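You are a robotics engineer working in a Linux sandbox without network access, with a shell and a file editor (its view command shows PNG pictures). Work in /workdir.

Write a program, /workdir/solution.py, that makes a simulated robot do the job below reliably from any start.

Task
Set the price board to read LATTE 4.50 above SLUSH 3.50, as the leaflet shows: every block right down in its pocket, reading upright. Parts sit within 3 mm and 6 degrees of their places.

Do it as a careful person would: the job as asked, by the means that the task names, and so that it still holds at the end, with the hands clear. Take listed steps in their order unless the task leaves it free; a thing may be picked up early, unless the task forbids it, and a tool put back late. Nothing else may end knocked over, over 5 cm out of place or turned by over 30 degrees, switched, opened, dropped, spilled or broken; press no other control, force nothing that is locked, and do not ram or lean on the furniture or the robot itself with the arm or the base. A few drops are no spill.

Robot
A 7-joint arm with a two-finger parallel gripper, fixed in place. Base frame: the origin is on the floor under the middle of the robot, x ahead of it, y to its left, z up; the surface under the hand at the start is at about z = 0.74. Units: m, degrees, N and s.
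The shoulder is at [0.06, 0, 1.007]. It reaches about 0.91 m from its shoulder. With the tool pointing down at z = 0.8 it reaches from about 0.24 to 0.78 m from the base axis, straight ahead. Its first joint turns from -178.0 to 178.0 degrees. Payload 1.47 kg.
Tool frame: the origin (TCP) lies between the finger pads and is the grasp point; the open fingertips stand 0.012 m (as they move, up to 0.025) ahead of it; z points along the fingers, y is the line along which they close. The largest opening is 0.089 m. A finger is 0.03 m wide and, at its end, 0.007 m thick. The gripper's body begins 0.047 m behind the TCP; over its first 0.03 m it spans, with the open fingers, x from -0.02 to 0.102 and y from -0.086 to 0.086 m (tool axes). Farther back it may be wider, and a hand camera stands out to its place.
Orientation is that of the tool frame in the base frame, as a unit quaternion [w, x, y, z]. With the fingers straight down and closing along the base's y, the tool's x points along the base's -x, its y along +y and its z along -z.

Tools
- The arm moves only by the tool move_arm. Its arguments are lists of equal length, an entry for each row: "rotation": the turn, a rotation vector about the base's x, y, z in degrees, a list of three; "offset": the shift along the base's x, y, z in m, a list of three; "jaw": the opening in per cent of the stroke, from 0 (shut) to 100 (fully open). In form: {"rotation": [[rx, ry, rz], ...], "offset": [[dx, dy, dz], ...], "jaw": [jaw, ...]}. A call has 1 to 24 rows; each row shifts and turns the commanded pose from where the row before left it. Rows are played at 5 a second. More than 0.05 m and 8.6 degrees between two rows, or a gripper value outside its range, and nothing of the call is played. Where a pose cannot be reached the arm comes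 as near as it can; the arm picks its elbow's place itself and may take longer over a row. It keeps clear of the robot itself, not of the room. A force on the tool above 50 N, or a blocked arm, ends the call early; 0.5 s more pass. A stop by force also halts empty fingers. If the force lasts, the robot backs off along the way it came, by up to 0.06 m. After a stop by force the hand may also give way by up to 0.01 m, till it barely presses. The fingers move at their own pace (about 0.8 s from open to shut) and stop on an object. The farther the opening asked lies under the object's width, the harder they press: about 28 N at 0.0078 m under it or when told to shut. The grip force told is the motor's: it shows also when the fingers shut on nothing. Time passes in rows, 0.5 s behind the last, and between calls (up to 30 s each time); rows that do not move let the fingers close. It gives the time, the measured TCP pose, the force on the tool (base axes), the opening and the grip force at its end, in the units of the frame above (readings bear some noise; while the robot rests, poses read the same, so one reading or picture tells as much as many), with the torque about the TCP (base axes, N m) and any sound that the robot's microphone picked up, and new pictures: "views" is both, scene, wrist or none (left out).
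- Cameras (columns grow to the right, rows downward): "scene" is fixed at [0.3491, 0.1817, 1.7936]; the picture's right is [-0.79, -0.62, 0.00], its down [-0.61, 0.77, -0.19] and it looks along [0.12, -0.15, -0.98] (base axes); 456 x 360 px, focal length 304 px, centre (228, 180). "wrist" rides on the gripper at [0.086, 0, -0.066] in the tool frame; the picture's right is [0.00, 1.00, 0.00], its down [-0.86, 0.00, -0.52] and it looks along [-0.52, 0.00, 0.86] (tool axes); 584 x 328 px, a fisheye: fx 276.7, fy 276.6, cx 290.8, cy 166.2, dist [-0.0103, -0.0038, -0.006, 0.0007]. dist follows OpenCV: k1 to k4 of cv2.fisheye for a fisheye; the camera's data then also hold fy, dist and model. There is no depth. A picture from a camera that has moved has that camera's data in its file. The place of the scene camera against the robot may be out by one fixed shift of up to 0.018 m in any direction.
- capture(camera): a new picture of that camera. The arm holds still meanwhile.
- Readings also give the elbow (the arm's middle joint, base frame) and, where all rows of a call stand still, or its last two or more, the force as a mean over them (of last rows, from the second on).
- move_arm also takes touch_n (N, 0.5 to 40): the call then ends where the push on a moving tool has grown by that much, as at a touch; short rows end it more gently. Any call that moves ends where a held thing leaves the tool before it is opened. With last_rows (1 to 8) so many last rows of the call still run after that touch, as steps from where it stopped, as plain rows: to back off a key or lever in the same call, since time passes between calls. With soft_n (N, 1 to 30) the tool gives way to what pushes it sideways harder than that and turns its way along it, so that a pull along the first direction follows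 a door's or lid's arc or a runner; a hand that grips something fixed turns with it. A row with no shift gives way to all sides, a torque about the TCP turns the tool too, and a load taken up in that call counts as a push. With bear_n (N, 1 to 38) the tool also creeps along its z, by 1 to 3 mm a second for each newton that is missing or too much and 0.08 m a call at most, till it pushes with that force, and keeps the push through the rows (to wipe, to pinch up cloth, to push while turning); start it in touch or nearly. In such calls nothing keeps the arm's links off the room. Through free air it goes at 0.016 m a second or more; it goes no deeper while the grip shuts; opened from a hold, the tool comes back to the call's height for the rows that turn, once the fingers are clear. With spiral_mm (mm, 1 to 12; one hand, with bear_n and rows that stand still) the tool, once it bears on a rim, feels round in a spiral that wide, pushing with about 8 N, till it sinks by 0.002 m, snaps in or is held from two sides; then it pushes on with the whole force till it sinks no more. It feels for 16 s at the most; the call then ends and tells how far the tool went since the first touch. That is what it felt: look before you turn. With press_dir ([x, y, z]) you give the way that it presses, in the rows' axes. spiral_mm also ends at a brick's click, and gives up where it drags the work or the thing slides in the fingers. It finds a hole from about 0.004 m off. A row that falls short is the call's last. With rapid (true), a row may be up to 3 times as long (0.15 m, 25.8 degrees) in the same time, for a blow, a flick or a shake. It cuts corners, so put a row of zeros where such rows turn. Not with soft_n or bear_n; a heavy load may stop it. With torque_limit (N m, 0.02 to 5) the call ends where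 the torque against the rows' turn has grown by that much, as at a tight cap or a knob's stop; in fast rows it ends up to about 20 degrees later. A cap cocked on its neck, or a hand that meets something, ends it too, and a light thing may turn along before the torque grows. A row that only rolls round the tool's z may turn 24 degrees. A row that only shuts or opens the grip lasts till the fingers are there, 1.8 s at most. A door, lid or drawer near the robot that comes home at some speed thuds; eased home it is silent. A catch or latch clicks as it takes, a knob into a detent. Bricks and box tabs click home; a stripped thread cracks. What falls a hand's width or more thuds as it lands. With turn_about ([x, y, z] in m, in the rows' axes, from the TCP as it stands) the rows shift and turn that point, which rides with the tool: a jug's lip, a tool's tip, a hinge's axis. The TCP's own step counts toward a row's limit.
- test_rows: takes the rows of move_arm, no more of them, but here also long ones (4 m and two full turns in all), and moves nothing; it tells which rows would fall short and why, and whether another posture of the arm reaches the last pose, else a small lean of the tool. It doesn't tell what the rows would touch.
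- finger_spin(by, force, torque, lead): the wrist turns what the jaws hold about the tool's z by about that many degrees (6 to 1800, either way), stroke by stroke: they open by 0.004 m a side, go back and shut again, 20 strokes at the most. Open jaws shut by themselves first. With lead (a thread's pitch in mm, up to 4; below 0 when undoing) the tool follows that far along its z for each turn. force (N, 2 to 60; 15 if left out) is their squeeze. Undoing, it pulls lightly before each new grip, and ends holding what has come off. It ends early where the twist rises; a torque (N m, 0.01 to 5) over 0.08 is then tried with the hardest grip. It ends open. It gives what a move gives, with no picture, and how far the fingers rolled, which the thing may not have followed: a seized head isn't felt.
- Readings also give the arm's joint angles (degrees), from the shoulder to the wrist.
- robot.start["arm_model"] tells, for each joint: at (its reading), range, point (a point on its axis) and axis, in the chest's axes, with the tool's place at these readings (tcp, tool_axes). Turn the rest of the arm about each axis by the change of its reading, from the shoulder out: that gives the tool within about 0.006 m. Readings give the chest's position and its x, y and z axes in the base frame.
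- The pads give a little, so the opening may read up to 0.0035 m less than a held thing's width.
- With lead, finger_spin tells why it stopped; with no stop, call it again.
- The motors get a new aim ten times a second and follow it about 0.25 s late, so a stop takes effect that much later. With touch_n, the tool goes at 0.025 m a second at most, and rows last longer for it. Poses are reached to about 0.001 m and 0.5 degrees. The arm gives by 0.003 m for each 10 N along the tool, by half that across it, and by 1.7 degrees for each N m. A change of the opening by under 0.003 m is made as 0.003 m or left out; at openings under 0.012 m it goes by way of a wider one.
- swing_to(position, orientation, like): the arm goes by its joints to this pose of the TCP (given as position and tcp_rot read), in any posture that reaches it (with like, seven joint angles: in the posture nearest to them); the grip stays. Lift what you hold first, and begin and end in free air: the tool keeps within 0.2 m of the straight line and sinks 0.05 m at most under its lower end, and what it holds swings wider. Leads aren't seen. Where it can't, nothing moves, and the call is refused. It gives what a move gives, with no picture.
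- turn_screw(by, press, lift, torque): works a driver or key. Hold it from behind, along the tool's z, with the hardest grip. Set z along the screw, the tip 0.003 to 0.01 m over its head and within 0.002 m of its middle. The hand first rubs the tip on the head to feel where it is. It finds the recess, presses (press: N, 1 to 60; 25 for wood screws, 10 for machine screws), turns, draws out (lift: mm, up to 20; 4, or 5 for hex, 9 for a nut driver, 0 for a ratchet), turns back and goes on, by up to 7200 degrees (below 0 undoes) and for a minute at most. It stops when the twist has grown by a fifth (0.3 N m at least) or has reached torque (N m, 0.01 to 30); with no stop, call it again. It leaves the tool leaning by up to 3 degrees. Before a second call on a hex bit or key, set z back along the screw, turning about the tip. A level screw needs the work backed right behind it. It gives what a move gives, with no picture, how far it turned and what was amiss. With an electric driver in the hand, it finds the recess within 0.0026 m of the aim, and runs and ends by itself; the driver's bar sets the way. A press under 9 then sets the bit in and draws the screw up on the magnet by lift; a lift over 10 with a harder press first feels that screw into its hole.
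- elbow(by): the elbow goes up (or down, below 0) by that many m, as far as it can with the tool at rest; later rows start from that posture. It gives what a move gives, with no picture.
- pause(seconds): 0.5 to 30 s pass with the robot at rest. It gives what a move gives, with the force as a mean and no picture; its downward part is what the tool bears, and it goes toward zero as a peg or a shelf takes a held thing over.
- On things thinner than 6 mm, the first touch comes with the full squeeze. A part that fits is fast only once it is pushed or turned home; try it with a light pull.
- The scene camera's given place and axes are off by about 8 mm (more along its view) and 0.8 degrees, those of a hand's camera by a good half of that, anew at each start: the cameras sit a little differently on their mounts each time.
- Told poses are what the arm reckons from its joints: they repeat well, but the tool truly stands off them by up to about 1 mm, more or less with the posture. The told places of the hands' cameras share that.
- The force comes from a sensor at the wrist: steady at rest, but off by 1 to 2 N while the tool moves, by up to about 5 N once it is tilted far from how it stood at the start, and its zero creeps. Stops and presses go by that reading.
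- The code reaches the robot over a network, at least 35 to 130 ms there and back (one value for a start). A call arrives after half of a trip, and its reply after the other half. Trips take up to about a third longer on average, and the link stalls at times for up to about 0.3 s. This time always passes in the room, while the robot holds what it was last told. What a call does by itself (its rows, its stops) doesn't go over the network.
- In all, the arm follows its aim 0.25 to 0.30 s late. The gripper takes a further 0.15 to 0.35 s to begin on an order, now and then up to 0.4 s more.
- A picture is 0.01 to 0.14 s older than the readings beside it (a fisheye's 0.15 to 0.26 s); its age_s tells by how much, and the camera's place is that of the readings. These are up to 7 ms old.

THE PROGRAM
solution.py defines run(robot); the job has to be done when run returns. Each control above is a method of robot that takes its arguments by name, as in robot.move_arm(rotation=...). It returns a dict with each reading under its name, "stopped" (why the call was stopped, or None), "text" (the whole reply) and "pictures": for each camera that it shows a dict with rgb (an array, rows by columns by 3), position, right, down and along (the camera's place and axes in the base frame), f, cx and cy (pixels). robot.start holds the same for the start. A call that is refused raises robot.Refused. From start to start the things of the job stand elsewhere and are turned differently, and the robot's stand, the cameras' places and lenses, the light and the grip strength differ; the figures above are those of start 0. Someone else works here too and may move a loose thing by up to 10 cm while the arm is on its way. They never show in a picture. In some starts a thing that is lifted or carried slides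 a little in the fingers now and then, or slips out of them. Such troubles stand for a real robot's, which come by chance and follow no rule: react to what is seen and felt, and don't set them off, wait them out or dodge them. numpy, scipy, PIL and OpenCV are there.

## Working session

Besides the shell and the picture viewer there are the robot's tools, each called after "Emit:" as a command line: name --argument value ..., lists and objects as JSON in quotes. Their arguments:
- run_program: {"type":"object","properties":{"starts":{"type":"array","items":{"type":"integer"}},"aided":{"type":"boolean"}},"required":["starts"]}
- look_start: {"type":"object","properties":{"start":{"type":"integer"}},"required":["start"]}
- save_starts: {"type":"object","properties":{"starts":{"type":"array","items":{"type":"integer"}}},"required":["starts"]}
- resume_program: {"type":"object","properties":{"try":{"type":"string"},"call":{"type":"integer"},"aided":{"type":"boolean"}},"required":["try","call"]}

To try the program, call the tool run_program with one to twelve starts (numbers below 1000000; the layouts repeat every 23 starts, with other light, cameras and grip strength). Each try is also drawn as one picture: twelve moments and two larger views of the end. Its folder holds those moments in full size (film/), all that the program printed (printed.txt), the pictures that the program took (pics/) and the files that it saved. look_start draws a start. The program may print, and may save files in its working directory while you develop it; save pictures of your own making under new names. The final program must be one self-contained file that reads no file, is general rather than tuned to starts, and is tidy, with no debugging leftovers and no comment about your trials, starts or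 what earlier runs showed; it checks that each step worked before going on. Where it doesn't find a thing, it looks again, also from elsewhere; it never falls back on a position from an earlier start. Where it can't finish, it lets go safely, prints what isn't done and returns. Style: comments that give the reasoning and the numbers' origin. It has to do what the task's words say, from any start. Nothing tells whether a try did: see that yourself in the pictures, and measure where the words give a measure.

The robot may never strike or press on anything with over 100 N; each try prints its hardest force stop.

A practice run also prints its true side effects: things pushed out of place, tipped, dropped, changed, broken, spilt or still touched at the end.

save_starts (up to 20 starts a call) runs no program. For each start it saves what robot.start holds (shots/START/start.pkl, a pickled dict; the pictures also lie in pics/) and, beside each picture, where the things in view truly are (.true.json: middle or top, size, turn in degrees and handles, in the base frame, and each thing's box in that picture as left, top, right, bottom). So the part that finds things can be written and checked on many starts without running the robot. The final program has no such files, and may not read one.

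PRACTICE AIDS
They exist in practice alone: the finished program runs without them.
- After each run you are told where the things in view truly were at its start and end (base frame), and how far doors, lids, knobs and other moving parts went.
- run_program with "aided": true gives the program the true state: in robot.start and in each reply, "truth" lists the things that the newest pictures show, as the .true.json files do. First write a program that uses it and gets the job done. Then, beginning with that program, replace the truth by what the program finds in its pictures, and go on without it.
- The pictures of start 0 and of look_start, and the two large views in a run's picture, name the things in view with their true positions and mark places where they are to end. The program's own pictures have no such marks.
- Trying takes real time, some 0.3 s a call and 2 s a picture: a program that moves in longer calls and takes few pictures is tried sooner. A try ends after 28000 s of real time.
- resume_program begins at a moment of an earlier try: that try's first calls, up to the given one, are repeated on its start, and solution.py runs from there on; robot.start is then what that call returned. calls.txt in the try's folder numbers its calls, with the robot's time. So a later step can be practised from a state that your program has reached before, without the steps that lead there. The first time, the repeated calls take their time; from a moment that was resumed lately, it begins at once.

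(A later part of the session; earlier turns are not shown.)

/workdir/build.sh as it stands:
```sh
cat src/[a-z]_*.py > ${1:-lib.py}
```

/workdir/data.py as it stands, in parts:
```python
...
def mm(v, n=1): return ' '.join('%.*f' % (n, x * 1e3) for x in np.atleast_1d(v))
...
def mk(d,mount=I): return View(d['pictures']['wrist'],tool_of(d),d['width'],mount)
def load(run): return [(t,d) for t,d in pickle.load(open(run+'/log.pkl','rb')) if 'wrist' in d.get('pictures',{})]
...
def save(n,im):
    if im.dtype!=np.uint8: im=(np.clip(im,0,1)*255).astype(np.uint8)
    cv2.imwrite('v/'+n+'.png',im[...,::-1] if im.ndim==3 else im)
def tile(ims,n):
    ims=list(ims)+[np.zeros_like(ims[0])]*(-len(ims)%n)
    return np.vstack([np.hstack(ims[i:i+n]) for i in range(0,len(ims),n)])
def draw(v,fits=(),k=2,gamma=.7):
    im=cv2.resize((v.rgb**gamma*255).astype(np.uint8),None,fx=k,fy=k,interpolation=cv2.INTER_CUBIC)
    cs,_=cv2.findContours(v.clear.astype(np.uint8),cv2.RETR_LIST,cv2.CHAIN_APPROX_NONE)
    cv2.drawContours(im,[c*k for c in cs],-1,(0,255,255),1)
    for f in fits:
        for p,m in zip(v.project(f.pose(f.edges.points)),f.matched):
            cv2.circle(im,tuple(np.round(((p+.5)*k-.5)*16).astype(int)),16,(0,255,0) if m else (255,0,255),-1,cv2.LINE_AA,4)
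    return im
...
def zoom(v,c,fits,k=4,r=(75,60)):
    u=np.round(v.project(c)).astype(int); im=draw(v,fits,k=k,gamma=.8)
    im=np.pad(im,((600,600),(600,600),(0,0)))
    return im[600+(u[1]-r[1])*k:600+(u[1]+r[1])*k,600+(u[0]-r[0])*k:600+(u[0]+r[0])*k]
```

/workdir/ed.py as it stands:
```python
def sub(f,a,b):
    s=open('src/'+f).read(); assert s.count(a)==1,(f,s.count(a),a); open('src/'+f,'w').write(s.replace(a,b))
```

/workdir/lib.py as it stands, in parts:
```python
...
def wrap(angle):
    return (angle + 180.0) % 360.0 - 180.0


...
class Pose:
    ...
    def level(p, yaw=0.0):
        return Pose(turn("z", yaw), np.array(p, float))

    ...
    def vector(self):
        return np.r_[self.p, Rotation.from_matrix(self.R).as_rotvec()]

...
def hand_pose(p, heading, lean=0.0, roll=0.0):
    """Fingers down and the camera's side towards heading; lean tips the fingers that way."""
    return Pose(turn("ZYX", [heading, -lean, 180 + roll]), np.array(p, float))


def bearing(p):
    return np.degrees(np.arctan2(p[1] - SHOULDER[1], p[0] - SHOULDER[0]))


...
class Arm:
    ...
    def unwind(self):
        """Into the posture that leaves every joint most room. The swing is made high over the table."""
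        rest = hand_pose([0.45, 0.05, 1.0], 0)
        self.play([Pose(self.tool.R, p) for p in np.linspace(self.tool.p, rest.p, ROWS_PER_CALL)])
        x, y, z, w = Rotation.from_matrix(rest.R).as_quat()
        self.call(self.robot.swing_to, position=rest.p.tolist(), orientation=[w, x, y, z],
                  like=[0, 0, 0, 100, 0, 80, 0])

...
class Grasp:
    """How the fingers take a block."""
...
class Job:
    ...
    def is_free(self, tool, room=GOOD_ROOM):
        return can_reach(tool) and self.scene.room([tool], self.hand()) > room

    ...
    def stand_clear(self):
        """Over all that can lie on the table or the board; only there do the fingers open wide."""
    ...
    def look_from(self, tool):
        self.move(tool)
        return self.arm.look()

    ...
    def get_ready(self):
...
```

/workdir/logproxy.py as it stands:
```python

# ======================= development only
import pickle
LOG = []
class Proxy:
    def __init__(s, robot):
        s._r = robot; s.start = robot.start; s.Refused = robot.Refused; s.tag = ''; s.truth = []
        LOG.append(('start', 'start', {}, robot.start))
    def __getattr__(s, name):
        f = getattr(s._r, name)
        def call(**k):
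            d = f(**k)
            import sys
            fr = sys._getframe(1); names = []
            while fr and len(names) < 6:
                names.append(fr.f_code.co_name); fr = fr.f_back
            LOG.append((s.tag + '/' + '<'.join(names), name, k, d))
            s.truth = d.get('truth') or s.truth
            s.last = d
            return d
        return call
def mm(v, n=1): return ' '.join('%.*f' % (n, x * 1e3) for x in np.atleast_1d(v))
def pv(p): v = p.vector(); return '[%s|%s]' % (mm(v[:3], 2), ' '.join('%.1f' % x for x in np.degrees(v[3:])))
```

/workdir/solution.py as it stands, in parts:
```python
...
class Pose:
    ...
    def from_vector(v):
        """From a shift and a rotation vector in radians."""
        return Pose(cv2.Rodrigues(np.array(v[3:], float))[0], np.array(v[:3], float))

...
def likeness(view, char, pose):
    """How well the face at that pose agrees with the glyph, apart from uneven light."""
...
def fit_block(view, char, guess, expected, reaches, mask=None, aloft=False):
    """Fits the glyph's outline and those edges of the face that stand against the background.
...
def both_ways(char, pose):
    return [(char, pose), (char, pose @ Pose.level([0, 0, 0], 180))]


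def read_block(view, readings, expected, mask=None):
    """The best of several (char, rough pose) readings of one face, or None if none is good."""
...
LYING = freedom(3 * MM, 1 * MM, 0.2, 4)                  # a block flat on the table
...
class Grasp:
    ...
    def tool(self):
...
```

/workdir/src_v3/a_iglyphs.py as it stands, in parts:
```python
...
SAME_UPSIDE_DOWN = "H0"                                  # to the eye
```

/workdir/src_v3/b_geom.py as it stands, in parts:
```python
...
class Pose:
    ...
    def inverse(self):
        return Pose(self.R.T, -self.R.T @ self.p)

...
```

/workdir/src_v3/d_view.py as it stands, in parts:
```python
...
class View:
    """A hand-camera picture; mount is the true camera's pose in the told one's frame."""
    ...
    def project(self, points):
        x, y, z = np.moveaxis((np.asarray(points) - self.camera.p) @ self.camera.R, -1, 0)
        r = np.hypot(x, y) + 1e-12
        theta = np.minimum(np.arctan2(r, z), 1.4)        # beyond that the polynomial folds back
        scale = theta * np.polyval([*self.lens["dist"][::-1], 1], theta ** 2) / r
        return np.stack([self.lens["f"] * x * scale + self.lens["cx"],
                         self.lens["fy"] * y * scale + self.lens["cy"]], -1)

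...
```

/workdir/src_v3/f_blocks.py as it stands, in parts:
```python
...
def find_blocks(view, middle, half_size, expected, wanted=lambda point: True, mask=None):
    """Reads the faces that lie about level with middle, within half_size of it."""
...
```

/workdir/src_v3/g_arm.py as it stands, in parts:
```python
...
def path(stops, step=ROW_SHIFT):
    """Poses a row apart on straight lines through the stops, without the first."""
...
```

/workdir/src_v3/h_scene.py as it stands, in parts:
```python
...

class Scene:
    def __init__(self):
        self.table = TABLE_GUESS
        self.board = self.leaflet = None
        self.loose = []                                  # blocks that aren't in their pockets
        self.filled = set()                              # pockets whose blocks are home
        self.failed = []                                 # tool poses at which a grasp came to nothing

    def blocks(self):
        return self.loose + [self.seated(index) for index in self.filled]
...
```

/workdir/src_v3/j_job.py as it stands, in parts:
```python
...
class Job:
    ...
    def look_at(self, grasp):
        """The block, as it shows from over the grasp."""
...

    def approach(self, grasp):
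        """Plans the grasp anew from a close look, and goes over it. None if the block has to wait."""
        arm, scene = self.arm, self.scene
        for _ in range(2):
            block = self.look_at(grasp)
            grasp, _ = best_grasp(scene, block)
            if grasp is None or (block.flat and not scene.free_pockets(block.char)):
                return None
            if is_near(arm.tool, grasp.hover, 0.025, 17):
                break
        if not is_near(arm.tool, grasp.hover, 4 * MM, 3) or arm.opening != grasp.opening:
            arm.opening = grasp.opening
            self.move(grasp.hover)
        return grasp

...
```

```bash
cd /workdir && cat > exp5.py <<'E'
class ExpJob(Job):
    def work(self):
        self.get_ready(); s=self.scene; arm=self.arm; rec=[]
        for b in [b for b in s.loose if b.char in 'H0']:
            self.stand_clear()
            if arm.is_wound: arm.unwind()
            hs=sorted([b.pose.yaw+90*q for q in range(4)],key=lambda h:wrap(h-bearing(b.pose.p)))
            for h in hs:
                for kind,tools in (('hover',[Grasp(quarter=round(wrap(h-b.pose.yaw)/90)%4,lean=l,block=b).hover for l in (0,10,20,30,40)]),
                                   ('top',[hand_pose(b.pose.p,h,l)@Pose.level([0.03,0,-0.055]) for l in (25,40)])):
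                    t=next((t for t in tools if self.is_free(t,0.008)),None)
                    if t is None: continue
                    try: self.look_from(t)
                    except Trouble as e: print(e); continue
                    rec.append(dict(call=len(LOG)-1,kind=kind,char=b.char,pose=b.pose.vector(),mount=arm.mount.vector(),table=s.table,truth=arm.robot.truth))
        pickle.dump(rec,open('ev.pkl','wb')); print(len(rec))
        return True
Job=ExpJob; _run=run
def run(robot):
    try: _run(Proxy(robot))
    finally: pickle.dump(LOG, open('log.pkl', 'wb'))
E
sh build.sh && cat lib.py logproxy.py exp5.py > solution.py && python3 -c "import solution"
```

```text
(no output)
```

Emit:
run_program --starts '[35,28,31,32,34,0,1,2,3,4]' --aided true

```text
start 35: the program ran to its end; ended at 136 s after 67 calls; force stops 0; side effects: none; picture: runs/024_start35/film.png
truly, at the start (base frame, m): price board middle [0.528, 0.095, 0.751], turned -84.0 degrees; letter block middle [0.704, 0.322, 0.749], turned -65.0 degrees; letter block middle [0.463, -0.148, 0.749], turned -62.0 degrees; letter block middle [0.661, -0.275, 0.749], turned -165.0 degrees; letter block middle [0.591, -0.203, 0.749], turned -92.0 degrees; letter block middle [0.591, 0.337, 0.749], turned -91.0 degrees; number block middle [0.598, -0.15, 0.749], turned -104.0 degrees; number block middle [0.693, 0.101, 0.749], turned 180.0 degrees; number block middle [0.66, 0.437, 0.749], turned 155.0 degrees; letter block middle [0.471, -0.254, 0.749], turned 161.0 degrees; letter block middle [0.578, 0.391, 0.749], turned -118.0 degrees; letter block middle [0.709, -0.04, 0.749], turned 4.0 degrees; letter block middle [0.466, 0.442, 0.749], turned -81.0 degrees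; letter block middle [0.703, -0.176, 0.749], turned -175.0 degrees; number block middle [0.702, 0.227, 0.749], turned 176.0 degrees; number block middle [0.49, 0.375, 0.749], turned -124.0 degrees
truly, at the end (base frame, m): price board middle [0.528, 0.095, 0.751], turned -84.0 degrees; letter block middle [0.704, 0.322, 0.749], turned -65.0 degrees; letter block middle [0.463, -0.148, 0.749], turned -62.0 degrees; letter block middle [0.661, -0.275, 0.749], turned -165.0 degrees; letter block middle [0.591, -0.203, 0.749], turned -92.0 degrees; letter block middle [0.591, 0.337, 0.749], turned -91.0 degrees; number block middle [0.598, -0.15, 0.749], turned -104.0 degrees; number block middle [0.693, 0.101, 0.749], turned 180.0 degrees; number block middle [0.66, 0.437, 0.749], turned 155.0 degrees; letter block middle [0.471, -0.254, 0.749], turned 161.0 degrees; letter block middle [0.578, 0.391, 0.749], turned -118.0 degrees; letter block middle [0.709, -0.04, 0.749], turned 4.0 degrees; letter block middle [0.466, 0.442, 0.749], turned -81.0 degrees; letter block middle [0.703, -0.176, 0.749], turned -175.0 degrees; number block middle [0.702, 0.227, 0.749], turned 176.0 degrees; number block middle [0.49, 0.375, 0.749], turned -124.0 degrees
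16
Done: the board reads LATTE 4.50 above SLUSH 3.50.

start 28: the program ran to its end; ended at 125 s after 62 calls; force stops 0; side effects: none; picture: runs/024_start28/film.png
truly, at the start (base frame, m): price board middle [0.598, 0.129, 0.751], turned -87.0 degrees; letter block middle [0.717, 0.37, 0.749], turned -83.0 degrees; letter block middle [0.452, -0.085, 0.749], turned -47.0 degrees; letter block middle [0.716, -0.219, 0.749], turned 162.0 degrees; letter block middle [0.645, -0.2, 0.749], turned -65.0 degrees; letter block middle [0.653, 0.366, 0.749], turned -73.0 degrees; number block middle [0.606, -0.121, 0.749], turned -41.0 degrees; number block middle [0.728, 0.192, 0.749], turned -175.0 degrees; number block middle [0.72, 0.474, 0.749], turned -165.0 degrees; letter block middle [0.577, -0.185, 0.749], turned 175.0 degrees; letter block middle [0.641, 0.464, 0.749], turned -130.0 degrees; letter block middle [0.735, -0.004, 0.749], turned 23.0 degrees; letter block middle [0.461, 0.379, 0.749], turned -26.0 degrees; letter block middle [0.705, -0.138, 0.749], turned 162.0 degrees; number block middle [0.728, 0.254, 0.749], turned -101.0 degrees; number block middle [0.456, 0.257, 0.749], turned -117.0 degrees
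truly, at the end (base frame, m): price board middle [0.598, 0.129, 0.751], turned -87.0 degrees; letter block middle [0.717, 0.37, 0.749], turned -83.0 degrees; letter block middle [0.452, -0.085, 0.749], turned -47.0 degrees; letter block middle [0.716, -0.219, 0.749], turned 162.0 degrees; letter block middle [0.645, -0.2, 0.749], turned -65.0 degrees; letter block middle [0.653, 0.366, 0.749], turned -73.0 degrees; number block middle [0.606, -0.121, 0.749], turned -41.0 degrees; number block middle [0.728, 0.192, 0.749], turned -175.0 degrees; number block middle [0.72, 0.474, 0.749], turned -165.0 degrees; letter block middle [0.577, -0.185, 0.749], turned 175.0 degrees; letter block middle [0.641, 0.464, 0.749], turned -130.0 degrees; letter block middle [0.735, -0.004, 0.749], turned 23.0 degrees; letter block middle [0.461, 0.379, 0.749], turned -26.0 degrees; letter block middle [0.705, -0.138, 0.749], turned 162.0 degrees; number block middle [0.728, 0.254, 0.749], turned -101.0 degrees; number block middle [0.456, 0.257, 0.749], turned -117.0 degrees
11
Done: the board reads LATTE 4.50 above SLUSH 3.50.

start 31: the program ran to its end; ended at 138 s after 68 calls; force stops 0; side effects: none; picture: runs/024_start31/film.png
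truly, at the start (base frame, m): price board middle [0.575, 0.041, 0.751], turned -90.0 degrees; letter block middle [0.721, 0.295, 0.749], turned -67.0 degrees; letter block middle [0.429, -0.166, 0.749], turned -53.0 degrees; letter block middle [0.563, -0.347, 0.749], turned 155.0 degrees; letter block middle [0.489, -0.187, 0.749], turned -89.0 degrees; letter block middle [0.614, 0.287, 0.749], turned -78.0 degrees; number block middle [0.593, -0.248, 0.749], turned -49.0 degrees; number block middle [0.732, 0.063, 0.749], turned 167.0 degrees; number block middle [0.6, 0.422, 0.749], turned -172.0 degrees; letter block middle [0.525, -0.24, 0.749], turned -146.0 degrees; letter block middle [0.629, 0.361, 0.749], turned -135.0 degrees; letter block middle [0.706, -0.132, 0.749], turned 30.0 degrees; letter block middle [0.509, 0.399, 0.749], turned -55.0 degrees; letter block middle [0.713, -0.236, 0.749], turned -139.0 degrees; number block middle [0.706, 0.222, 0.749], turned 57.0 degrees; number block middle [0.557, 0.287, 0.749], turned -94.0 degrees
truly, at the end (base frame, m): price board middle [0.575, 0.041, 0.751], turned -90.0 degrees; letter block middle [0.721, 0.295, 0.749], turned -67.0 degrees; letter block middle [0.429, -0.166, 0.749], turned -53.0 degrees; letter block middle [0.563, -0.347, 0.749], turned 155.0 degrees; letter block middle [0.489, -0.187, 0.749], turned -89.0 degrees; letter block middle [0.614, 0.287, 0.749], turned -78.0 degrees; number block middle [0.593, -0.248, 0.749], turned -49.0 degrees; number block middle [0.732, 0.063, 0.749], turned 167.0 degrees; number block middle [0.6, 0.422, 0.749], turned -172.0 degrees; letter block middle [0.525, -0.24, 0.749], turned -146.0 degrees; letter block middle [0.629, 0.361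, 0.749], turned -135.0 degrees; letter block middle [0.706, -0.132, 0.749], turned 30.0 degrees; letter block middle [0.509, 0.399, 0.749], turned -55.0 degrees; letter block middle [0.713, -0.236, 0.749], turned -139.0 degrees; number block middle [0.706, 0.222, 0.749], turned 57.0 degrees; number block middle [0.557, 0.287, 0.749], turned -94.0 degrees
17
Done: the board reads LATTE 4.50 above SLUSH 3.50.

start 32: the program ran to its end; ended at 134 s after 65 calls; force stops 0; side effects: none; picture: runs/024_start32/film.png
truly, at the start (base frame, m): price board middle [0.515, 0.09, 0.751], turned -94.0 degrees; letter block middle [0.673, 0.342, 0.749], turned -81.0 degrees; letter block middle [0.49, -0.143, 0.749], turned -95.0 degrees; letter block middle [0.748, -0.245, 0.749], turned -169.0 degrees; letter block middle [0.568, -0.277, 0.749], turned -77.0 degrees; letter block middle [0.673, 0.287, 0.749], turned -73.0 degrees; number block middle [0.606, -0.176, 0.749], turned -103.0 degrees; number block middle [0.64, 0.183, 0.749], turned -177.0 degrees; number block middle [0.757, 0.357, 0.749], turned -158.0 degrees; letter block middle [0.461, -0.237, 0.749], turned 164.0 degrees; letter block middle [0.577, 0.445, 0.749], turned -99.0 degrees; letter block middle [0.684, -0.061, 0.749], turned 14.0 degrees; letter block middle [0.375, 0.406, 0.749], turned -45.0 degrees; letter block middle [0.697, -0.15, 0.749], turned 163.0 degrees; number block middle [0.705, 0.236, 0.749], turned -85.0 degrees; number block middle [0.555, 0.363, 0.749], turned -167.0 degrees
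truly, at the end (base frame, m): price board middle [0.515, 0.09, 0.751], turned -94.0 degrees; letter block middle [0.673, 0.342, 0.749], turned -81.0 degrees; letter block middle [0.49, -0.143, 0.749], turned -95.0 degrees; letter block middle [0.748, -0.245, 0.749], turned -169.0 degrees; letter block middle [0.568, -0.277, 0.749], turned -77.0 degrees; letter block middle [0.673, 0.287, 0.749], turned -73.0 degrees; number block middle [0.606, -0.176, 0.749], turned -103.0 degrees; number block middle [0.64, 0.183, 0.749], turned -177.0 degrees; number block middle [0.757, 0.357, 0.749], turned -158.0 degrees; letter block middle [0.461, -0.237, 0.749], turned 164.0 degrees; letter block middle [0.577, 0.445, 0.749], turned -99.0 degrees; letter block middle [0.684, -0.061, 0.749], turned 14.0 degrees; letter block middle [0.375, 0.406, 0.749], turned -45.0 degrees; letter block middle [0.697, -0.15, 0.749], turned 163.0 degrees; number block middle [0.753, 0.254, 0.749], turned -84.0 degrees; number block middle [0.555, 0.363, 0.749], turned -167.0 degrees
15
Done: the board reads LATTE 4.50 above SLUSH 3.50.

start 34: the program ran to its end; ended at 124 s after 61 calls; force stops 0; side effects: none; picture: runs/024_start34/film.png
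truly, at the start (base frame, m): price board middle [0.574, 0.06, 0.751], turned -90.0 degrees; letter block middle [0.701, 0.285, 0.749], turned -109.0 degrees; letter block middle [0.455, -0.167, 0.749], turned -94.0 degrees; letter block middle [0.713, -0.3, 0.749], turned 163.0 degrees; letter block middle [0.616, -0.317, 0.749], turned -83.0 degrees; letter block middle [0.63, 0.295, 0.749], turned -81.0 degrees; number block middle [0.569, -0.211, 0.749], turned -48.0 degrees; number block middle [0.706, 0.082, 0.749], turned 176.0 degrees; number block middle [0.729, 0.384, 0.749], turned -172.0 degrees; letter block middle [0.445, -0.272, 0.749], turned 162.0 degrees; letter block middle [0.524, 0.407, 0.749], turned -71.0 degrees; letter block middle [0.723, -0.087, 0.749], turned 15.0 degrees; letter block middle [0.382, 0.321, 0.749], turned 47.0 degrees; letter block middle [0.64, -0.194, 0.749], turned -178.0 degrees; number block middle [0.7, 0.174, 0.749], turned -105.0 degrees; number block middle [0.509, 0.328, 0.749], turned -122.0 degrees
truly, at the end (base frame, m): price board middle [0.574, 0.06, 0.751], turned -90.0 degrees; letter block middle [0.701, 0.285, 0.749], turned -109.0 degrees; letter block middle [0.455, -0.167, 0.749], turned -94.0 degrees; letter block middle [0.713, -0.3, 0.749], turned 163.0 degrees; letter block middle [0.616, -0.317, 0.749], turned -83.0 degrees; letter block middle [0.63, 0.295, 0.749], turned -81.0 degrees; number block middle [0.569, -0.211, 0.749], turned -48.0 degrees; number block middle [0.706, 0.082, 0.749], turned 176.0 degrees; number block middle [0.729, 0.384, 0.749], turned -172.0 degrees; letter block middle [0.445, -0.272, 0.749], turned 162.0 degrees; letter block middle [0.524, 0.407, 0.749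], turned -71.0 degrees; letter block middle [0.723, -0.087, 0.749], turned 15.0 degrees; letter block middle [0.382, 0.321, 0.749], turned 47.0 degrees; letter block middle [0.64, -0.194, 0.749], turned -178.0 degrees; number block middle [0.7, 0.174, 0.749], turned -105.0 degrees; number block middle [0.509, 0.328, 0.749], turned -122.0 degrees
14
Done: the board reads LATTE 4.50 above SLUSH 3.50.

start 0: the program ran to its end; ended at 119 s after 61 calls; force stops 0; side effects: none; picture: runs/024_start0/film.png
truly, at the start (base frame, m): price board middle [0.597, 0.089, 0.751], turned -90.0 degrees; letter block middle [0.747, 0.346, 0.749], turned -116.0 degrees; letter block middle [0.525, -0.15, 0.749], turned -114.0 degrees; letter block middle [0.728, -0.229, 0.749], turned 143.0 degrees; letter block middle [0.612, -0.257, 0.749], turned -86.0 degrees; letter block middle [0.64, 0.356, 0.749], turned -72.0 degrees; number block middle [0.595, -0.173, 0.749], turned -86.0 degrees; number block middle [0.752, 0.162, 0.749], turned 151.0 degrees; number block middle [0.715, 0.414, 0.749], turned 141.0 degrees; letter block middle [0.396, -0.145, 0.749], turned -46.0 degrees; letter block middle [0.646, 0.426, 0.749], turned -93.0 degrees; letter block middle [0.748, -0.078, 0.749], turned -11.0 degrees; letter block middle [0.475, 0.366, 0.749], turned -84.0 degrees; letter block middle [0.665, -0.162, 0.749], turned -138.0 degrees; number block middle [0.754, 0.226, 0.749], turned 140.0 degrees; number block middle [0.467, 0.221, 0.749], turned 32.0 degrees
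truly, at the end (base frame, m): price board middle [0.597, 0.089, 0.751], turned -90.0 degrees; letter block middle [0.747, 0.346, 0.749], turned -116.0 degrees; letter block middle [0.525, -0.15, 0.749], turned -114.0 degrees; letter block middle [0.728, -0.229, 0.749], turned 143.0 degrees; letter block middle [0.612, -0.257, 0.749], turned -86.0 degrees; letter block middle [0.64, 0.356, 0.749], turned -72.0 degrees; number block middle [0.595, -0.173, 0.749], turned -86.0 degrees; number block middle [0.752, 0.162, 0.749], turned 151.0 degrees; number block middle [0.715, 0.414, 0.749], turned 141.0 degrees; letter block middle [0.396, -0.145, 0.749], turned -46.0 degrees; letter block middle [0.646, 0.426, 0.749], turned -93.0 degrees; letter block middle [0.748, -0.078, 0.749], turned -11.0 degrees; letter block middle [0.475, 0.366, 0.749], turned -84.0 degrees; letter block middle [0.665, -0.162, 0.749], turned -138.0 degrees; number block middle [0.754, 0.226, 0.749], turned 140.0 degrees; number block middle [0.467, 0.221, 0.749], turned 32.0 degrees
14
Done: the board reads LATTE 4.50 above SLUSH 3.50.

start 1: the program ran to its end; ended at 119 s after 61 calls; force stops 0; side effects: none; picture: runs/024_start1/film.png
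truly, at the start (base frame, m): price board middle [0.59, 0.184, 0.751], turned -90.0 degrees; letter block middle [0.734, 0.403, 0.749], turned -62.0 degrees; letter block middle [0.453, 0.061, 0.749], turned -101.0 degrees; letter block middle [0.733, -0.131, 0.749], turned 180.0 degrees; letter block middle [0.633, -0.179, 0.749], turned -103.0 degrees; letter block middle [0.63, 0.45, 0.749], turned -57.0 degrees; number block middle [0.542, -0.068, 0.749], turned -87.0 degrees; number block middle [0.709, 0.239, 0.749], turned -171.0 degrees; number block middle [0.725, 0.506, 0.749], turned -179.0 degrees; letter block middle [0.656, -0.076, 0.749], turned -177.0 degrees; letter block middle [0.674, 0.558, 0.749], turned -106.0 degrees; letter block middle [0.757, 0.046, 0.749], turned -9.0 degrees; letter block middle [0.49, 0.426, 0.749], turned -61.0 degrees; letter block middle [0.734, -0.053, 0.749], turned -176.0 degrees; number block middle [0.743, 0.309, 0.749], turned -106.0 degrees; number block middle [0.55, 0.422, 0.749], turned -89.0 degrees
truly, at the end (base frame, m): price board middle [0.59, 0.184, 0.751], turned -90.0 degrees; letter block middle [0.734, 0.403, 0.749], turned -62.0 degrees; letter block middle [0.453, 0.061, 0.749], turned -101.0 degrees; letter block middle [0.733, -0.131, 0.749], turned 180.0 degrees; letter block middle [0.633, -0.179, 0.749], turned -103.0 degrees; letter block middle [0.63, 0.45, 0.749], turned -57.0 degrees; number block middle [0.542, -0.068, 0.749], turned -87.0 degrees; number block middle [0.709, 0.239, 0.749], turned -171.0 degrees; number block middle [0.725, 0.506, 0.749], turned -179.0 degrees; letter block middle [0.656, -0.076, 0.749], turned -177.0 degrees; letter block middle [0.674, 0.558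, 0.749], turned -106.0 degrees; letter block middle [0.757, 0.046, 0.749], turned -9.0 degrees; letter block middle [0.49, 0.426, 0.749], turned -61.0 degrees; letter block middle [0.734, -0.053, 0.749], turned -176.0 degrees; number block middle [0.743, 0.309, 0.749], turned -106.0 degrees; number block middle [0.55, 0.422, 0.749], turned -89.0 degrees
14
Done: the board reads LATTE 4.50 above SLUSH 3.50.

start 2: the program ran to its end; ended at 146 s after 69 calls; force stops 0; side effects: none; picture: runs/024_start2/film.png
truly, at the start (base frame, m): price board middle [0.559, 0.002, 0.751], turned -95.0 degrees; letter block middle [0.767, 0.164, 0.749], turned -92.0 degrees; letter block middle [0.404, -0.218, 0.749], turned -49.0 degrees; letter block middle [0.666, -0.378, 0.749], turned 166.0 degrees; letter block middle [0.577, -0.308, 0.749], turned -97.0 degrees; letter block middle [0.624, 0.241, 0.749], turned -66.0 degrees; number block middle [0.53, -0.246, 0.749], turned 0.0 degrees; number block middle [0.724, 0.067, 0.749], turned -147.0 degrees; number block middle [0.658, 0.34, 0.749], turned 135.0 degrees; letter block middle [0.515, -0.376, 0.749], turned -160.0 degrees; letter block middle [0.694, 0.217, 0.749], turned -121.0 degrees; letter block middle [0.703, -0.117, 0.749], turned -1.0 degrees; letter block middle [0.531, 0.318, 0.749], turned -67.0 degrees; letter block middle [0.651, -0.254, 0.749], turned 170.0 degrees; number block middle [0.704, 0.145, 0.749], turned -92.0 degrees; number block middle [0.402, 0.203, 0.749], turned -137.0 degrees
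truly, at the end (base frame, m): price board middle [0.559, 0.002, 0.751], turned -95.0 degrees; letter block middle [0.767, 0.164, 0.749], turned -92.0 degrees; letter block middle [0.404, -0.218, 0.749], turned -49.0 degrees; letter block middle [0.666, -0.378, 0.749], turned 166.0 degrees; letter block middle [0.577, -0.308, 0.749], turned -97.0 degrees; letter block middle [0.624, 0.241, 0.749], turned -66.0 degrees; number block middle [0.53, -0.246, 0.749], turned 0.0 degrees; number block middle [0.724, 0.067, 0.749], turned -147.0 degrees; number block middle [0.658, 0.34, 0.749], turned 135.0 degrees; letter block middle [0.515, -0.376, 0.749], turned -160.0 degrees; letter block middle [0.694, 0.217, 0.749], turned -121.0 degrees; letter block middle [0.703, -0.117, 0.749], turned -1.0 degrees; letter block middle [0.531, 0.318, 0.749], turned -67.0 degrees; letter block middle [0.651, -0.254, 0.749], turned 170.0 degrees; number block middle [0.704, 0.145, 0.749], turned -92.0 degrees; number block middle [0.402, 0.203, 0.749], turned -137.0 degrees
17
Done: the board reads LATTE 4.50 above SLUSH 3.50.

start 3: the program ran to its end; ended at 123 s after 59 calls; force stops 0; side effects: none; picture: runs/024_start3/film.png
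truly, at the start (base frame, m): price board middle [0.585, 0.105, 0.751], turned -95.0 degrees; letter block middle [0.751, 0.297, 0.749], turned -126.0 degrees; letter block middle [0.464, -0.171, 0.749], turned -75.0 degrees; letter block middle [0.772, -0.151, 0.749], turned 160.0 degrees; letter block middle [0.621, -0.217, 0.749], turned -95.0 degrees; letter block middle [0.638, 0.356, 0.749], turned -95.0 degrees; number block middle [0.611, -0.136, 0.749], turned -79.0 degrees; number block middle [0.744, 0.112, 0.749], turned -176.0 degrees; number block middle [0.815, 0.313, 0.749], turned 146.0 degrees; letter block middle [0.537, -0.183, 0.749], turned -176.0 degrees; letter block middle [0.608, 0.427, 0.749], turned -80.0 degrees; letter block middle [0.722, -0.064, 0.749], turned -6.0 degrees; letter block middle [0.455, 0.376, 0.749], turned 87.0 degrees; letter block middle [0.685, -0.214, 0.749], turned -170.0 degrees; number block middle [0.732, 0.203, 0.749], turned 42.0 degrees; number block middle [0.437, 0.263, 0.749], turned -91.0 degrees
truly, at the end (base frame, m): price board middle [0.585, 0.105, 0.751], turned -95.0 degrees; letter block middle [0.751, 0.297, 0.749], turned -126.0 degrees; letter block middle [0.464, -0.171, 0.749], turned -75.0 degrees; letter block middle [0.772, -0.151, 0.749], turned 160.0 degrees; letter block middle [0.621, -0.217, 0.749], turned -95.0 degrees; letter block middle [0.638, 0.356, 0.749], turned -95.0 degrees; number block middle [0.611, -0.136, 0.749], turned -79.0 degrees; number block middle [0.744, 0.112, 0.749], turned -176.0 degrees; number block middle [0.815, 0.313, 0.749], turned 146.0 degrees; letter block middle [0.537, -0.183, 0.749], turned -176.0 degrees; letter block middle [0.608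, 0.427, 0.749], turned -80.0 degrees; letter block middle [0.722, -0.064, 0.749], turned -6.0 degrees; letter block middle [0.455, 0.376, 0.749], turned 87.0 degrees; letter block middle [0.685, -0.214, 0.749], turned -170.0 degrees; number block middle [0.732, 0.203, 0.749], turned 42.0 degrees; number block middle [0.437, 0.263, 0.749], turned -91.0 degrees
13
Done: the board reads LATTE 4.50 above SLUSH 3.50.

start 4: the program ran to its end; ended at 141 s after 70 calls; force stops 0; side effects: none; picture: runs/024_start4/film.png
truly, at the start (base frame, m): price board middle [0.511, 0.004, 0.751], turned -97.0 degrees; letter block middle [0.786, 0.166, 0.749], turned -101.0 degrees; letter block middle [0.429, -0.244, 0.749], turned -90.0 degrees; letter block middle [0.71, -0.33, 0.749], turned -180.0 degrees; letter block middle [0.515, -0.274, 0.749], turned -91.0 degrees; letter block middle [0.698, 0.173, 0.749], turned -105.0 degrees; number block middle [0.578, -0.246, 0.749], turned -65.0 degrees; number block middle [0.686, 0.057, 0.749], turned 171.0 degrees; number block middle [0.652, 0.33, 0.749], turned -164.0 degrees; letter block middle [0.492, -0.338, 0.749], turned -173.0 degrees; letter block middle [0.703, 0.23, 0.749], turned -67.0 degrees; letter block middle [0.721, -0.151, 0.749], turned -2.0 degrees; letter block middle [0.564, 0.322, 0.749], turned -113.0 degrees; letter block middle [0.641, -0.263, 0.749], turned 56.0 degrees; number block middle [0.718, 0.122, 0.749], turned -89.0 degrees; number block middle [0.472, 0.25, 0.749], turned -132.0 degrees
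truly, at the end (base frame, m): price board middle [0.511, 0.004, 0.751], turned -97.0 degrees; letter block middle [0.786, 0.166, 0.749], turned -101.0 degrees; letter block middle [0.429, -0.244, 0.749], turned -90.0 degrees; letter block middle [0.71, -0.33, 0.749], turned -180.0 degrees; letter block middle [0.515, -0.274, 0.749], turned -91.0 degrees; letter block middle [0.698, 0.173, 0.749], turned -105.0 degrees; number block middle [0.578, -0.246, 0.749], turned -65.0 degrees; number block middle [0.686, 0.057, 0.749], turned 171.0 degrees; number block middle [0.652, 0.33, 0.749], turned -164.0 degrees; letter block middle [0.492, -0.338, 0.749], turned -173.0 degrees; letter block middle [0.703, 0.23, 0.749], turned -67.0 degrees; letter block middle [0.721, -0.151, 0.749], turned -2.0 degrees; letter block middle [0.564, 0.322, 0.749], turned -113.0 degrees; letter block middle [0.641, -0.263, 0.749], turned 56.0 degrees; number block middle [0.718, 0.122, 0.749], turned -89.0 degrees; number block middle [0.472, 0.25, 0.749], turned -132.0 degrees
18
Done: the board reads LATTE 4.50 above SLUSH 3.50.
```

```bash
cd /workdir && sh build.sh solution.py && cat > t30.py <<'E'
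from data import *
import os
def offset(v,char,pose):
    "fit the glyph alone, then measure the rim's offsets in mm per side (outwards +)"
    fit=fit_block(v,char,pose,LYING,(3,2,2,1.5))
    return fit
rows=[]
for run in sorted(glob.glob('runs/024_*')):
    rec=pickle.load(open(run+'/ev.pkl','rb')); L=pickle.load(open(run+'/log.pkl','rb'))
    last=None
    for r in rec:
        d=L[r['call']][3]; v=mk(d,Pose.from_vector(r['mount'])); p=Pose.from_vector(r['pose'])
        T=[t for t in d['truth'] if 'block' in t['name']]
        t=min(T,key=lambda t:np.linalg.norm(np.array(t['centre'])[:2]-p.p[:2]))
        if np.linalg.norm(np.array(t['centre'])[:2]-p.p[:2])>.01: print('moved',end=' '); continue
        if abs(wrap(t['yaw']-p.yaw))>90: p=p@Pose.level([0,0,0],180)
        b=read_block(v,[(r['char'],p)],LYING)
        if b is None: print('none',end=' '); continue
        fits=[fit_block(v,c,q,LYING,(2,2,1.5)) for c,q in both_ways(r['char'],b.pose)]
        lk=[likeness(v,r['char'],f.pose) for f in fits]
        key=(run,tuple(r['pose']))
        if key!=last: print('\n',run[8:],r['char'],end=': '); last=key
        q=round(wrap(v.tool.yaw-p.yaw)/90)%4
        print('%s%d %+.3f'%(r['kind'][0],q,fits[1].misfit-fits[0].misfit),end='  ')
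        rows.append((run,r['char'],r['kind'],q,v,b.pose,key))
pickle.dump(rows,open('zeros.pkl','wb'))
E
python3 t30.py
```

```text
 _start0 H: h0 +0.221  t0 +0.223  h1 +0.093  t1 +0.176  h2 +0.161  t2 +0.150  h3 +0.229  moved moved moved moved moved 
 _start0 0: h3 +0.226  t3 +0.200  moved moved moved moved moved moved 
 _start1 H: h1 +0.082  t1 +0.070  h2 +0.185  t2 +0.146  h3 +0.083  t3 -0.050  
 _start1 0: h2 +0.259  t2 +0.224  
 _start2 H: h1 +0.232  t1 +0.222  h2 +0.161  t2 +0.144  h3 +0.094  t3 +0.274  moved moved moved moved moved moved 
 _start2 0: h2 +0.132  t2 +0.232  h3 +0.382  t3 +0.339  h0 +0.204  moved moved moved 
 _start28 0: h2 +0.216  t2 +0.254  
 _start28 H: h1 +0.192  t1 +0.191  h2 +0.138  t2 +0.117  h3 +0.234  t3 +0.090  
 _start3 H: h1 +0.147  t1 +0.255  h2 +0.185  t2 +0.143  h3 +0.177  t3 +0.279  moved moved moved moved moved moved 
 _start3 0: h3 +0.508  
 _start31 H: h0 +0.275  h1 +0.163  t1 +0.153  h2 +0.166  t2 +0.187  moved moved moved moved moved moved 
 _start31 0: h1 +0.201  h2 +0.126  t2 +0.054  h3 +0.234  t3 +0.058  h0 +0.266  moved moved moved moved moved moved moved moved 
 _start32 H: h1 +0.192  h2 +0.169  t2 +0.116  h3 +0.264  t3 +0.239  
 _start32 0: h2 +0.163  t2 +0.196  
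 _start34 H: h1 +0.183  t1 +0.165  h2 +0.144  t2 +0.109  h3 +0.171  t3 +0.294  
 _start34 0: h3 +0.419  moved moved h1 +0.375  t1 +0.195  moved 
 _start34 0: h2 +0.146  t2 -0.003  moved moved moved moved moved moved 
 _start35 H: h1 +0.151  t1 +0.057  h2 +0.138  t2 -0.001  h3 +0.012  t3 +0.031  
 _start35 0: h2 +0.113  t2 +0.190  h3 +0.329  t3 +0.060  
 _start4 H: h2 +0.181  t2 +0.191  h3 +0.295  t3 +0.325  h0 +0.247  t0 +0.240  moved moved moved moved moved moved 
 _start4 0: h1 +0.317  t1 +0.178  h2 +0.112  t2 +0.183  h3 +0.224  t3 +0.298  
```

```bash
cd /workdir && cat runs/023_start35/pics/006_wrist.json; echo; cat > t31.py <<'E'
from data import *
import json,os
def jpics(run,mount,width=0.052):
    d0=pickle.load(open(glob.glob('runs/024_start35/log.pkl')[0],'rb'))[0][3]
    v0=mk(d0); cam_in_tool=v0.tool.inverse()@v0.told
    for f in sorted(glob.glob(run+'/pics/*_wrist.json')):
        j=json.load(open(f)); j['rgb']=cv2.imread(f[:-5]+'.png')[...,::-1]
        for k in ('f','fy','cx','cy','dist'): j.setdefault(k,d0['pictures']['wrist'][k])
        axes=np.column_stack([j[k] for k in ('right','down','along')])
        told=Pose(Rotation.from_matrix(axes).as_matrix(),np.array(j['position']))
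        yield os.path.basename(f)[:3],View(j,told@cam_in_tool.inverse(),width,mount)
if __name__=='__main__':
    r=pickle.load(open('runs/024_start35/ev.pkl','rb'))[0]; mount=Pose.from_vector(r['mount'])
    for n,v in jpics('runs/023_start35',mount):
        if v.tool.p[2]>0.86 or v.tool.p[2]<.81: continue
        for b in find_blocks(v,np.r_[v.tool.p[:2],r['table']+.018],.06,LYING):
            if b.char=='0':
                fits=[fit_block(v,c,q,LYING,(2,2,1.5)) for c,q in both_ways('0',b.pose)]
                print(n,mm(b.pose.p,0),'yaw %.0f tool %.0f'%(b.pose.yaw,v.tool.yaw),'d %.3f'%b.distance,['%.3f'%f.misfit for f in fits],['%.3f'%likeness(v,'0',f.pose) for f in fits])
E
python3 t31.py
```

```text
{"position": [0.3918, 0.3334, 1.0662], "right": [0.7066, -0.7076, 0.0012], "down": [-0.7032, -0.7022, 0.1118], "along": [-0.0782, -0.0798, -0.9938], "f": 276.7, "cx": 290.8, "cy": 166.2, "fy": 276.6, "dist": [-0.0103, -0.0038, -0.006, 0.0007], "model": "fisheye", "age_s": 0.198}
251 667 23 758 yaw -69 tool -69 d 0.150 ['0.107', '0.319'] ['0.984', '0.980']
432 660 436 758 yaw 154 tool 65 d 0.153 ['0.122', '0.473'] ['0.970', '0.965']
443 578 377 758 yaw -9 tool -9 d 0.151 ['0.100', '0.183'] ['0.960', '0.954']
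```

```bash
cd /workdir && cat > t32.py <<'E'
from t31 import *
r=pickle.load(open('runs/024_start35/ev.pkl','rb'))[0]; mount=Pose.from_vector(r['mount'])
ims=[]
for n,v in jpics('runs/023_start35',mount):
    if n in ('443','251'):
        for b in find_blocks(v,np.r_[v.tool.p[:2],r['table']+.018],.06,LYING):
            if b.char=='0':
                fits=[fit_block(v,c,q,LYING,(2,2,1.5)) for c,q in both_ways('0',b.pose)]
                ims+=[zoom(v,b.pose.p,[f],k=5,r=(55,45)) for f in fits]
save('z',tile(ims,2))
E
python3 t32.py
```

```text
(no output)
```

View /workdir/v/z.png

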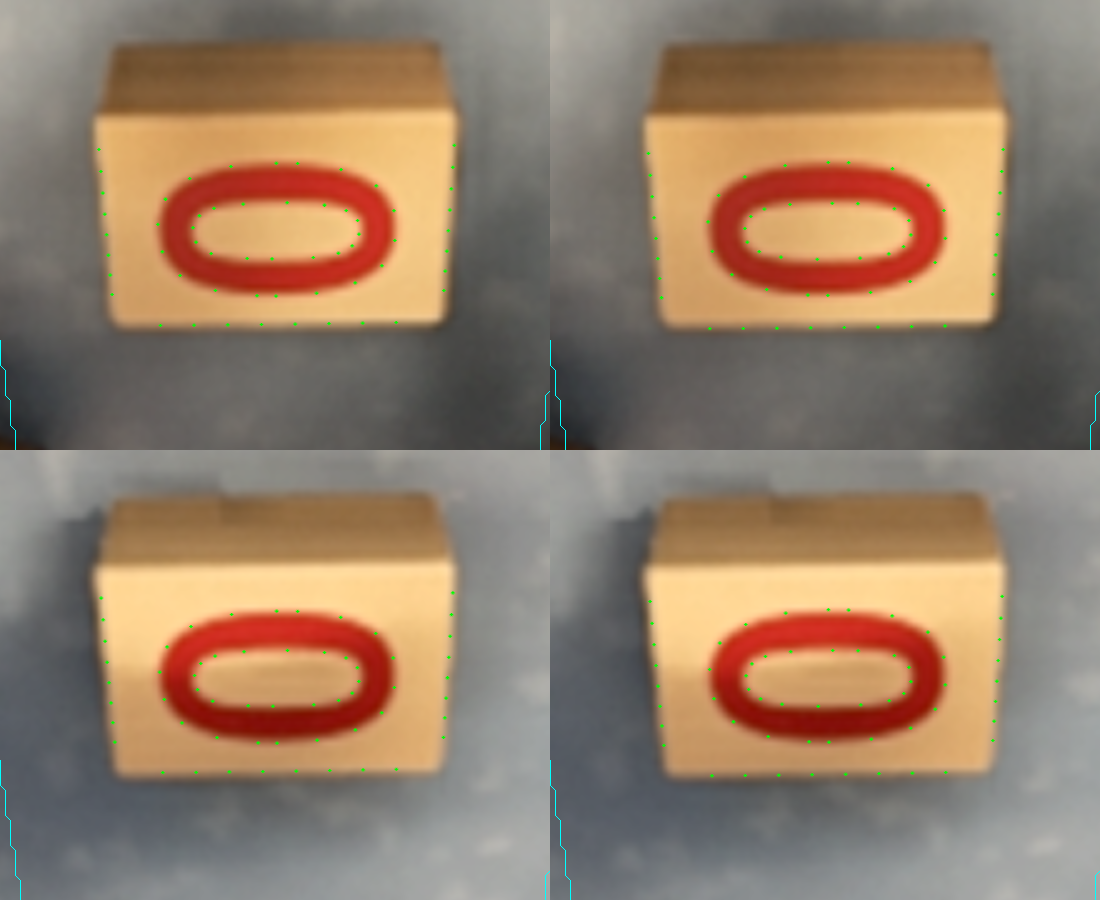

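```bash
cd /workdir && cat ed.py && grep -n "LYING" src/*.py && python3 - <<'E'
from ed import sub
sub('h_scene.py','''class Scene:
''','''def way_up(views, block):
    """The block's pose or the half-turned one, whichever fits the pictures that show it better."""
    views = [view for view in views if read_block(view, [(block.char, block.pose)], LYING)]

    def misfit(reading):
        return sum(fit_block(view, *reading, LYING, (4, 3, 2, 1.5)).misfit for view in views)

    return min(both_ways(block.char, block.pose), key=misfit)[1]


class Scene:
''')
sub('j_job.py','''    def approach(self, grasp):
        """Plans the grasp anew from a close look, and goes over it. None if the block has to wait."""
        arm, scene = self.arm, self.scene
        for _ in range(2):
            block = self.look_at(grasp)
''','''    def look_round(self, grasp):
        """H and 0 are so nearly the same upside down that a shadow can deceive in one picture."""
        if not (grasp.sets and grasp.block.char in SAME_UPSIDE_DOWN):
            return []
        self.arm.opening = grasp.opening
        hovers = sorted((Grasp(quarter, block=grasp.block).hover for quarter in range(4)), key=twist)
        return [self.look_from(tool) for tool in hovers if self.is_free(tool, 0.01)]

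    def approach(self, grasp):
        """Plans the grasp anew from a close look, and goes over it. None if the block has to wait."""
        arm, scene = self.arm, self.scene
        views = self.look_round(grasp)
        for _ in range(2):
            block = self.look_at(grasp)
            block.pose = way_up(views, block)
''')
E
sh build.sh && cat > t33.py <<'E'
from data import *
from collections import defaultdict
for run in sorted(glob.glob('runs/024_*')):
    rec=pickle.load(open(run+'/ev.pkl','rb')); L=pickle.load(open(run+'/log.pkl','rb'))
    G=defaultdict(list)
    for r in rec:
        if r['kind']=='hover': G[(r['char'],tuple(r['pose']))].append((mk(L[r['call']][3],Pose.from_vector(r['mount'])),L[r['call']][3]['truth']))
    for (c,p),vs in G.items():
        p=Pose.from_vector(p); views=[v for v,_ in vs]
        b=read_block(views[-1],both_ways(c,p),LYING)
        if b is None: print(run[8:],c,'unread'); continue
        w=way_up(views,b)
        t=min([t for t in vs[0][1] if 'block' in t['name']],key=lambda t:np.linalg.norm(np.array(t['centre'])[:2]-p.p[:2]))
        known=np.linalg.norm(np.array(t['centre'])[:2]-p.p[:2])<.01
        d=[np.diff([fit_block(v,*r,LYING,(4,3,2,1.5)).misfit for r in both_ways(c,w)])[0] for v in views]
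        print(run[8:],c,('ok' if abs(wrap(t['yaw']-w.yaw))<20 else 'WRONG') if known else '--','sum %.2f'%sum(d),' '.join('q%d %+.2f'%(round(wrap(v.tool.yaw-w.yaw)/90)%4,x) for v,x in zip(views,d)))
E
python3 t33.py
```

```text
def sub(f,a,b):
    s=open('src/'+f).read(); assert s.count(a)==1,(f,s.count(a),a); open('src/'+f,'w').write(s.replace(a,b))
src/h_scene.py:3:LYING = freedom(3 * MM, 1 * MM, 0.2, 4)                  # a block flat on the table
src/h_scene.py:83:        for block in find_blocks(view, np.r_[middle[:2], self.table + BLOCK[2]], half_size, LYING,
_start0 H ok sum 0.69 q0 +0.22 q1 +0.09 q2 +0.15 q3 +0.23
_start0 0 -- sum 0.72 q0 +0.18 q1 +0.37 q2 +0.17
_start0 0 ok sum 0.23 q3 +0.23
_start1 0 -- sum 0.82 q0 +0.25 q1 +0.37 q2 +0.19
_start1 H ok sum 0.35 q1 +0.08 q2 +0.18 q3 +0.08
_start1 0 ok sum 0.26 q2 +0.26
_start2 H ok sum 0.49 q1 +0.24 q2 +0.16 q3 +0.09
_start2 0 -- sum 1.36 q3 +0.39 q0 +0.32 q1 +0.44 q2 +0.21
_start2 0 ok sum 0.72 q2 +0.13 q3 +0.38 q0 +0.21
_start28 0 -- sum 0.56 q0 +0.26 q1 +0.31
_start28 0 ok sum 0.21 q2 +0.21
_start28 H ok sum 0.55 q1 +0.19 q2 +0.13 q3 +0.23
_start3 H ok sum 0.51 q1 +0.14 q2 +0.19 q3 +0.18
_start3 0 -- sum 1.43 q3 +0.45 q0 +0.28 q1 +0.47 q2 +0.24
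_start3 0 ok sum 0.51 q3 +0.51
_start31 H ok sum 0.60 q0 +0.27 q1 +0.16 q2 +0.17
_start31 0 -- sum 1.22 q3 +0.38 q0 +0.22 q1 +0.41 q2 +0.21
_start31 0 ok sum 0.80 q1 +0.20 q2 +0.11 q3 +0.23 q0 +0.26
_start32 0 -- sum 1.28 q3 +0.39 q0 +0.26 q1 +0.39 q2 +0.24
_start32 H ok sum 0.61 q1 +0.19 q2 +0.16 q3 +0.26
_start32 0 ok sum 0.16 q2 +0.16
_start34 H ok sum 0.49 q1 +0.18 q2 +0.14 q3 +0.17
_start34 0 ok sum 1.14 q3 +0.42 q0 +0.25 q1 +0.37 q2 +0.10
_start34 0 ok sum 0.14 q2 +0.14
_start35 0 unread
_start35 H ok sum 0.30 q1 +0.16 q2 +0.13 q3 +0.02
_start35 0 ok sum 0.44 q2 +0.11 q3 +0.33
_start4 H ok sum 0.72 q2 +0.18 q3 +0.30 q0 +0.25
_start4 0 unread
_start4 0 ok sum 0.64 q1 +0.31 q2 +0.11 q3 +0.22
```

```bash
cd /workdir && cat > t34.py <<'E'
from data import *
ims=[]
for run in ('runs/024_start35','runs/024_start4'):
    rec=pickle.load(open(run+'/ev.pkl','rb')); L=pickle.load(open(run+'/log.pkl','rb'))
    for r in rec:
        if r['kind']=='hover' and r['char']=='0':
            v=mk(L[r['call']][3],Pose.from_vector(r['mount'])); p=Pose.from_vector(r['pose'])
            b=read_block(v,both_ways('0',p),LYING)
            if b is None:
                im=draw(v,k=1); u=v.project(p.p); cv2.circle(im,tuple(int(x) for x in u),4,(0,255,0),-1); ims.append(im); print(run,r['call'],p.p,len(rec))
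save('z',tile(ims,2))
E
python3 t34.py
```

```text
runs/024_start35 31 [0.66700636 0.0232747  0.75766211] 16
runs/024_start35 35 [0.66700636 0.0232747  0.75766211] 16
runs/024_start35 39 [0.66700636 0.0232747  0.75766211] 16
runs/024_start4 48 [ 0.66720148 -0.06608264  0.75739646] 18
runs/024_start4 52 [ 0.66720148 -0.06608264  0.75739646] 18
```

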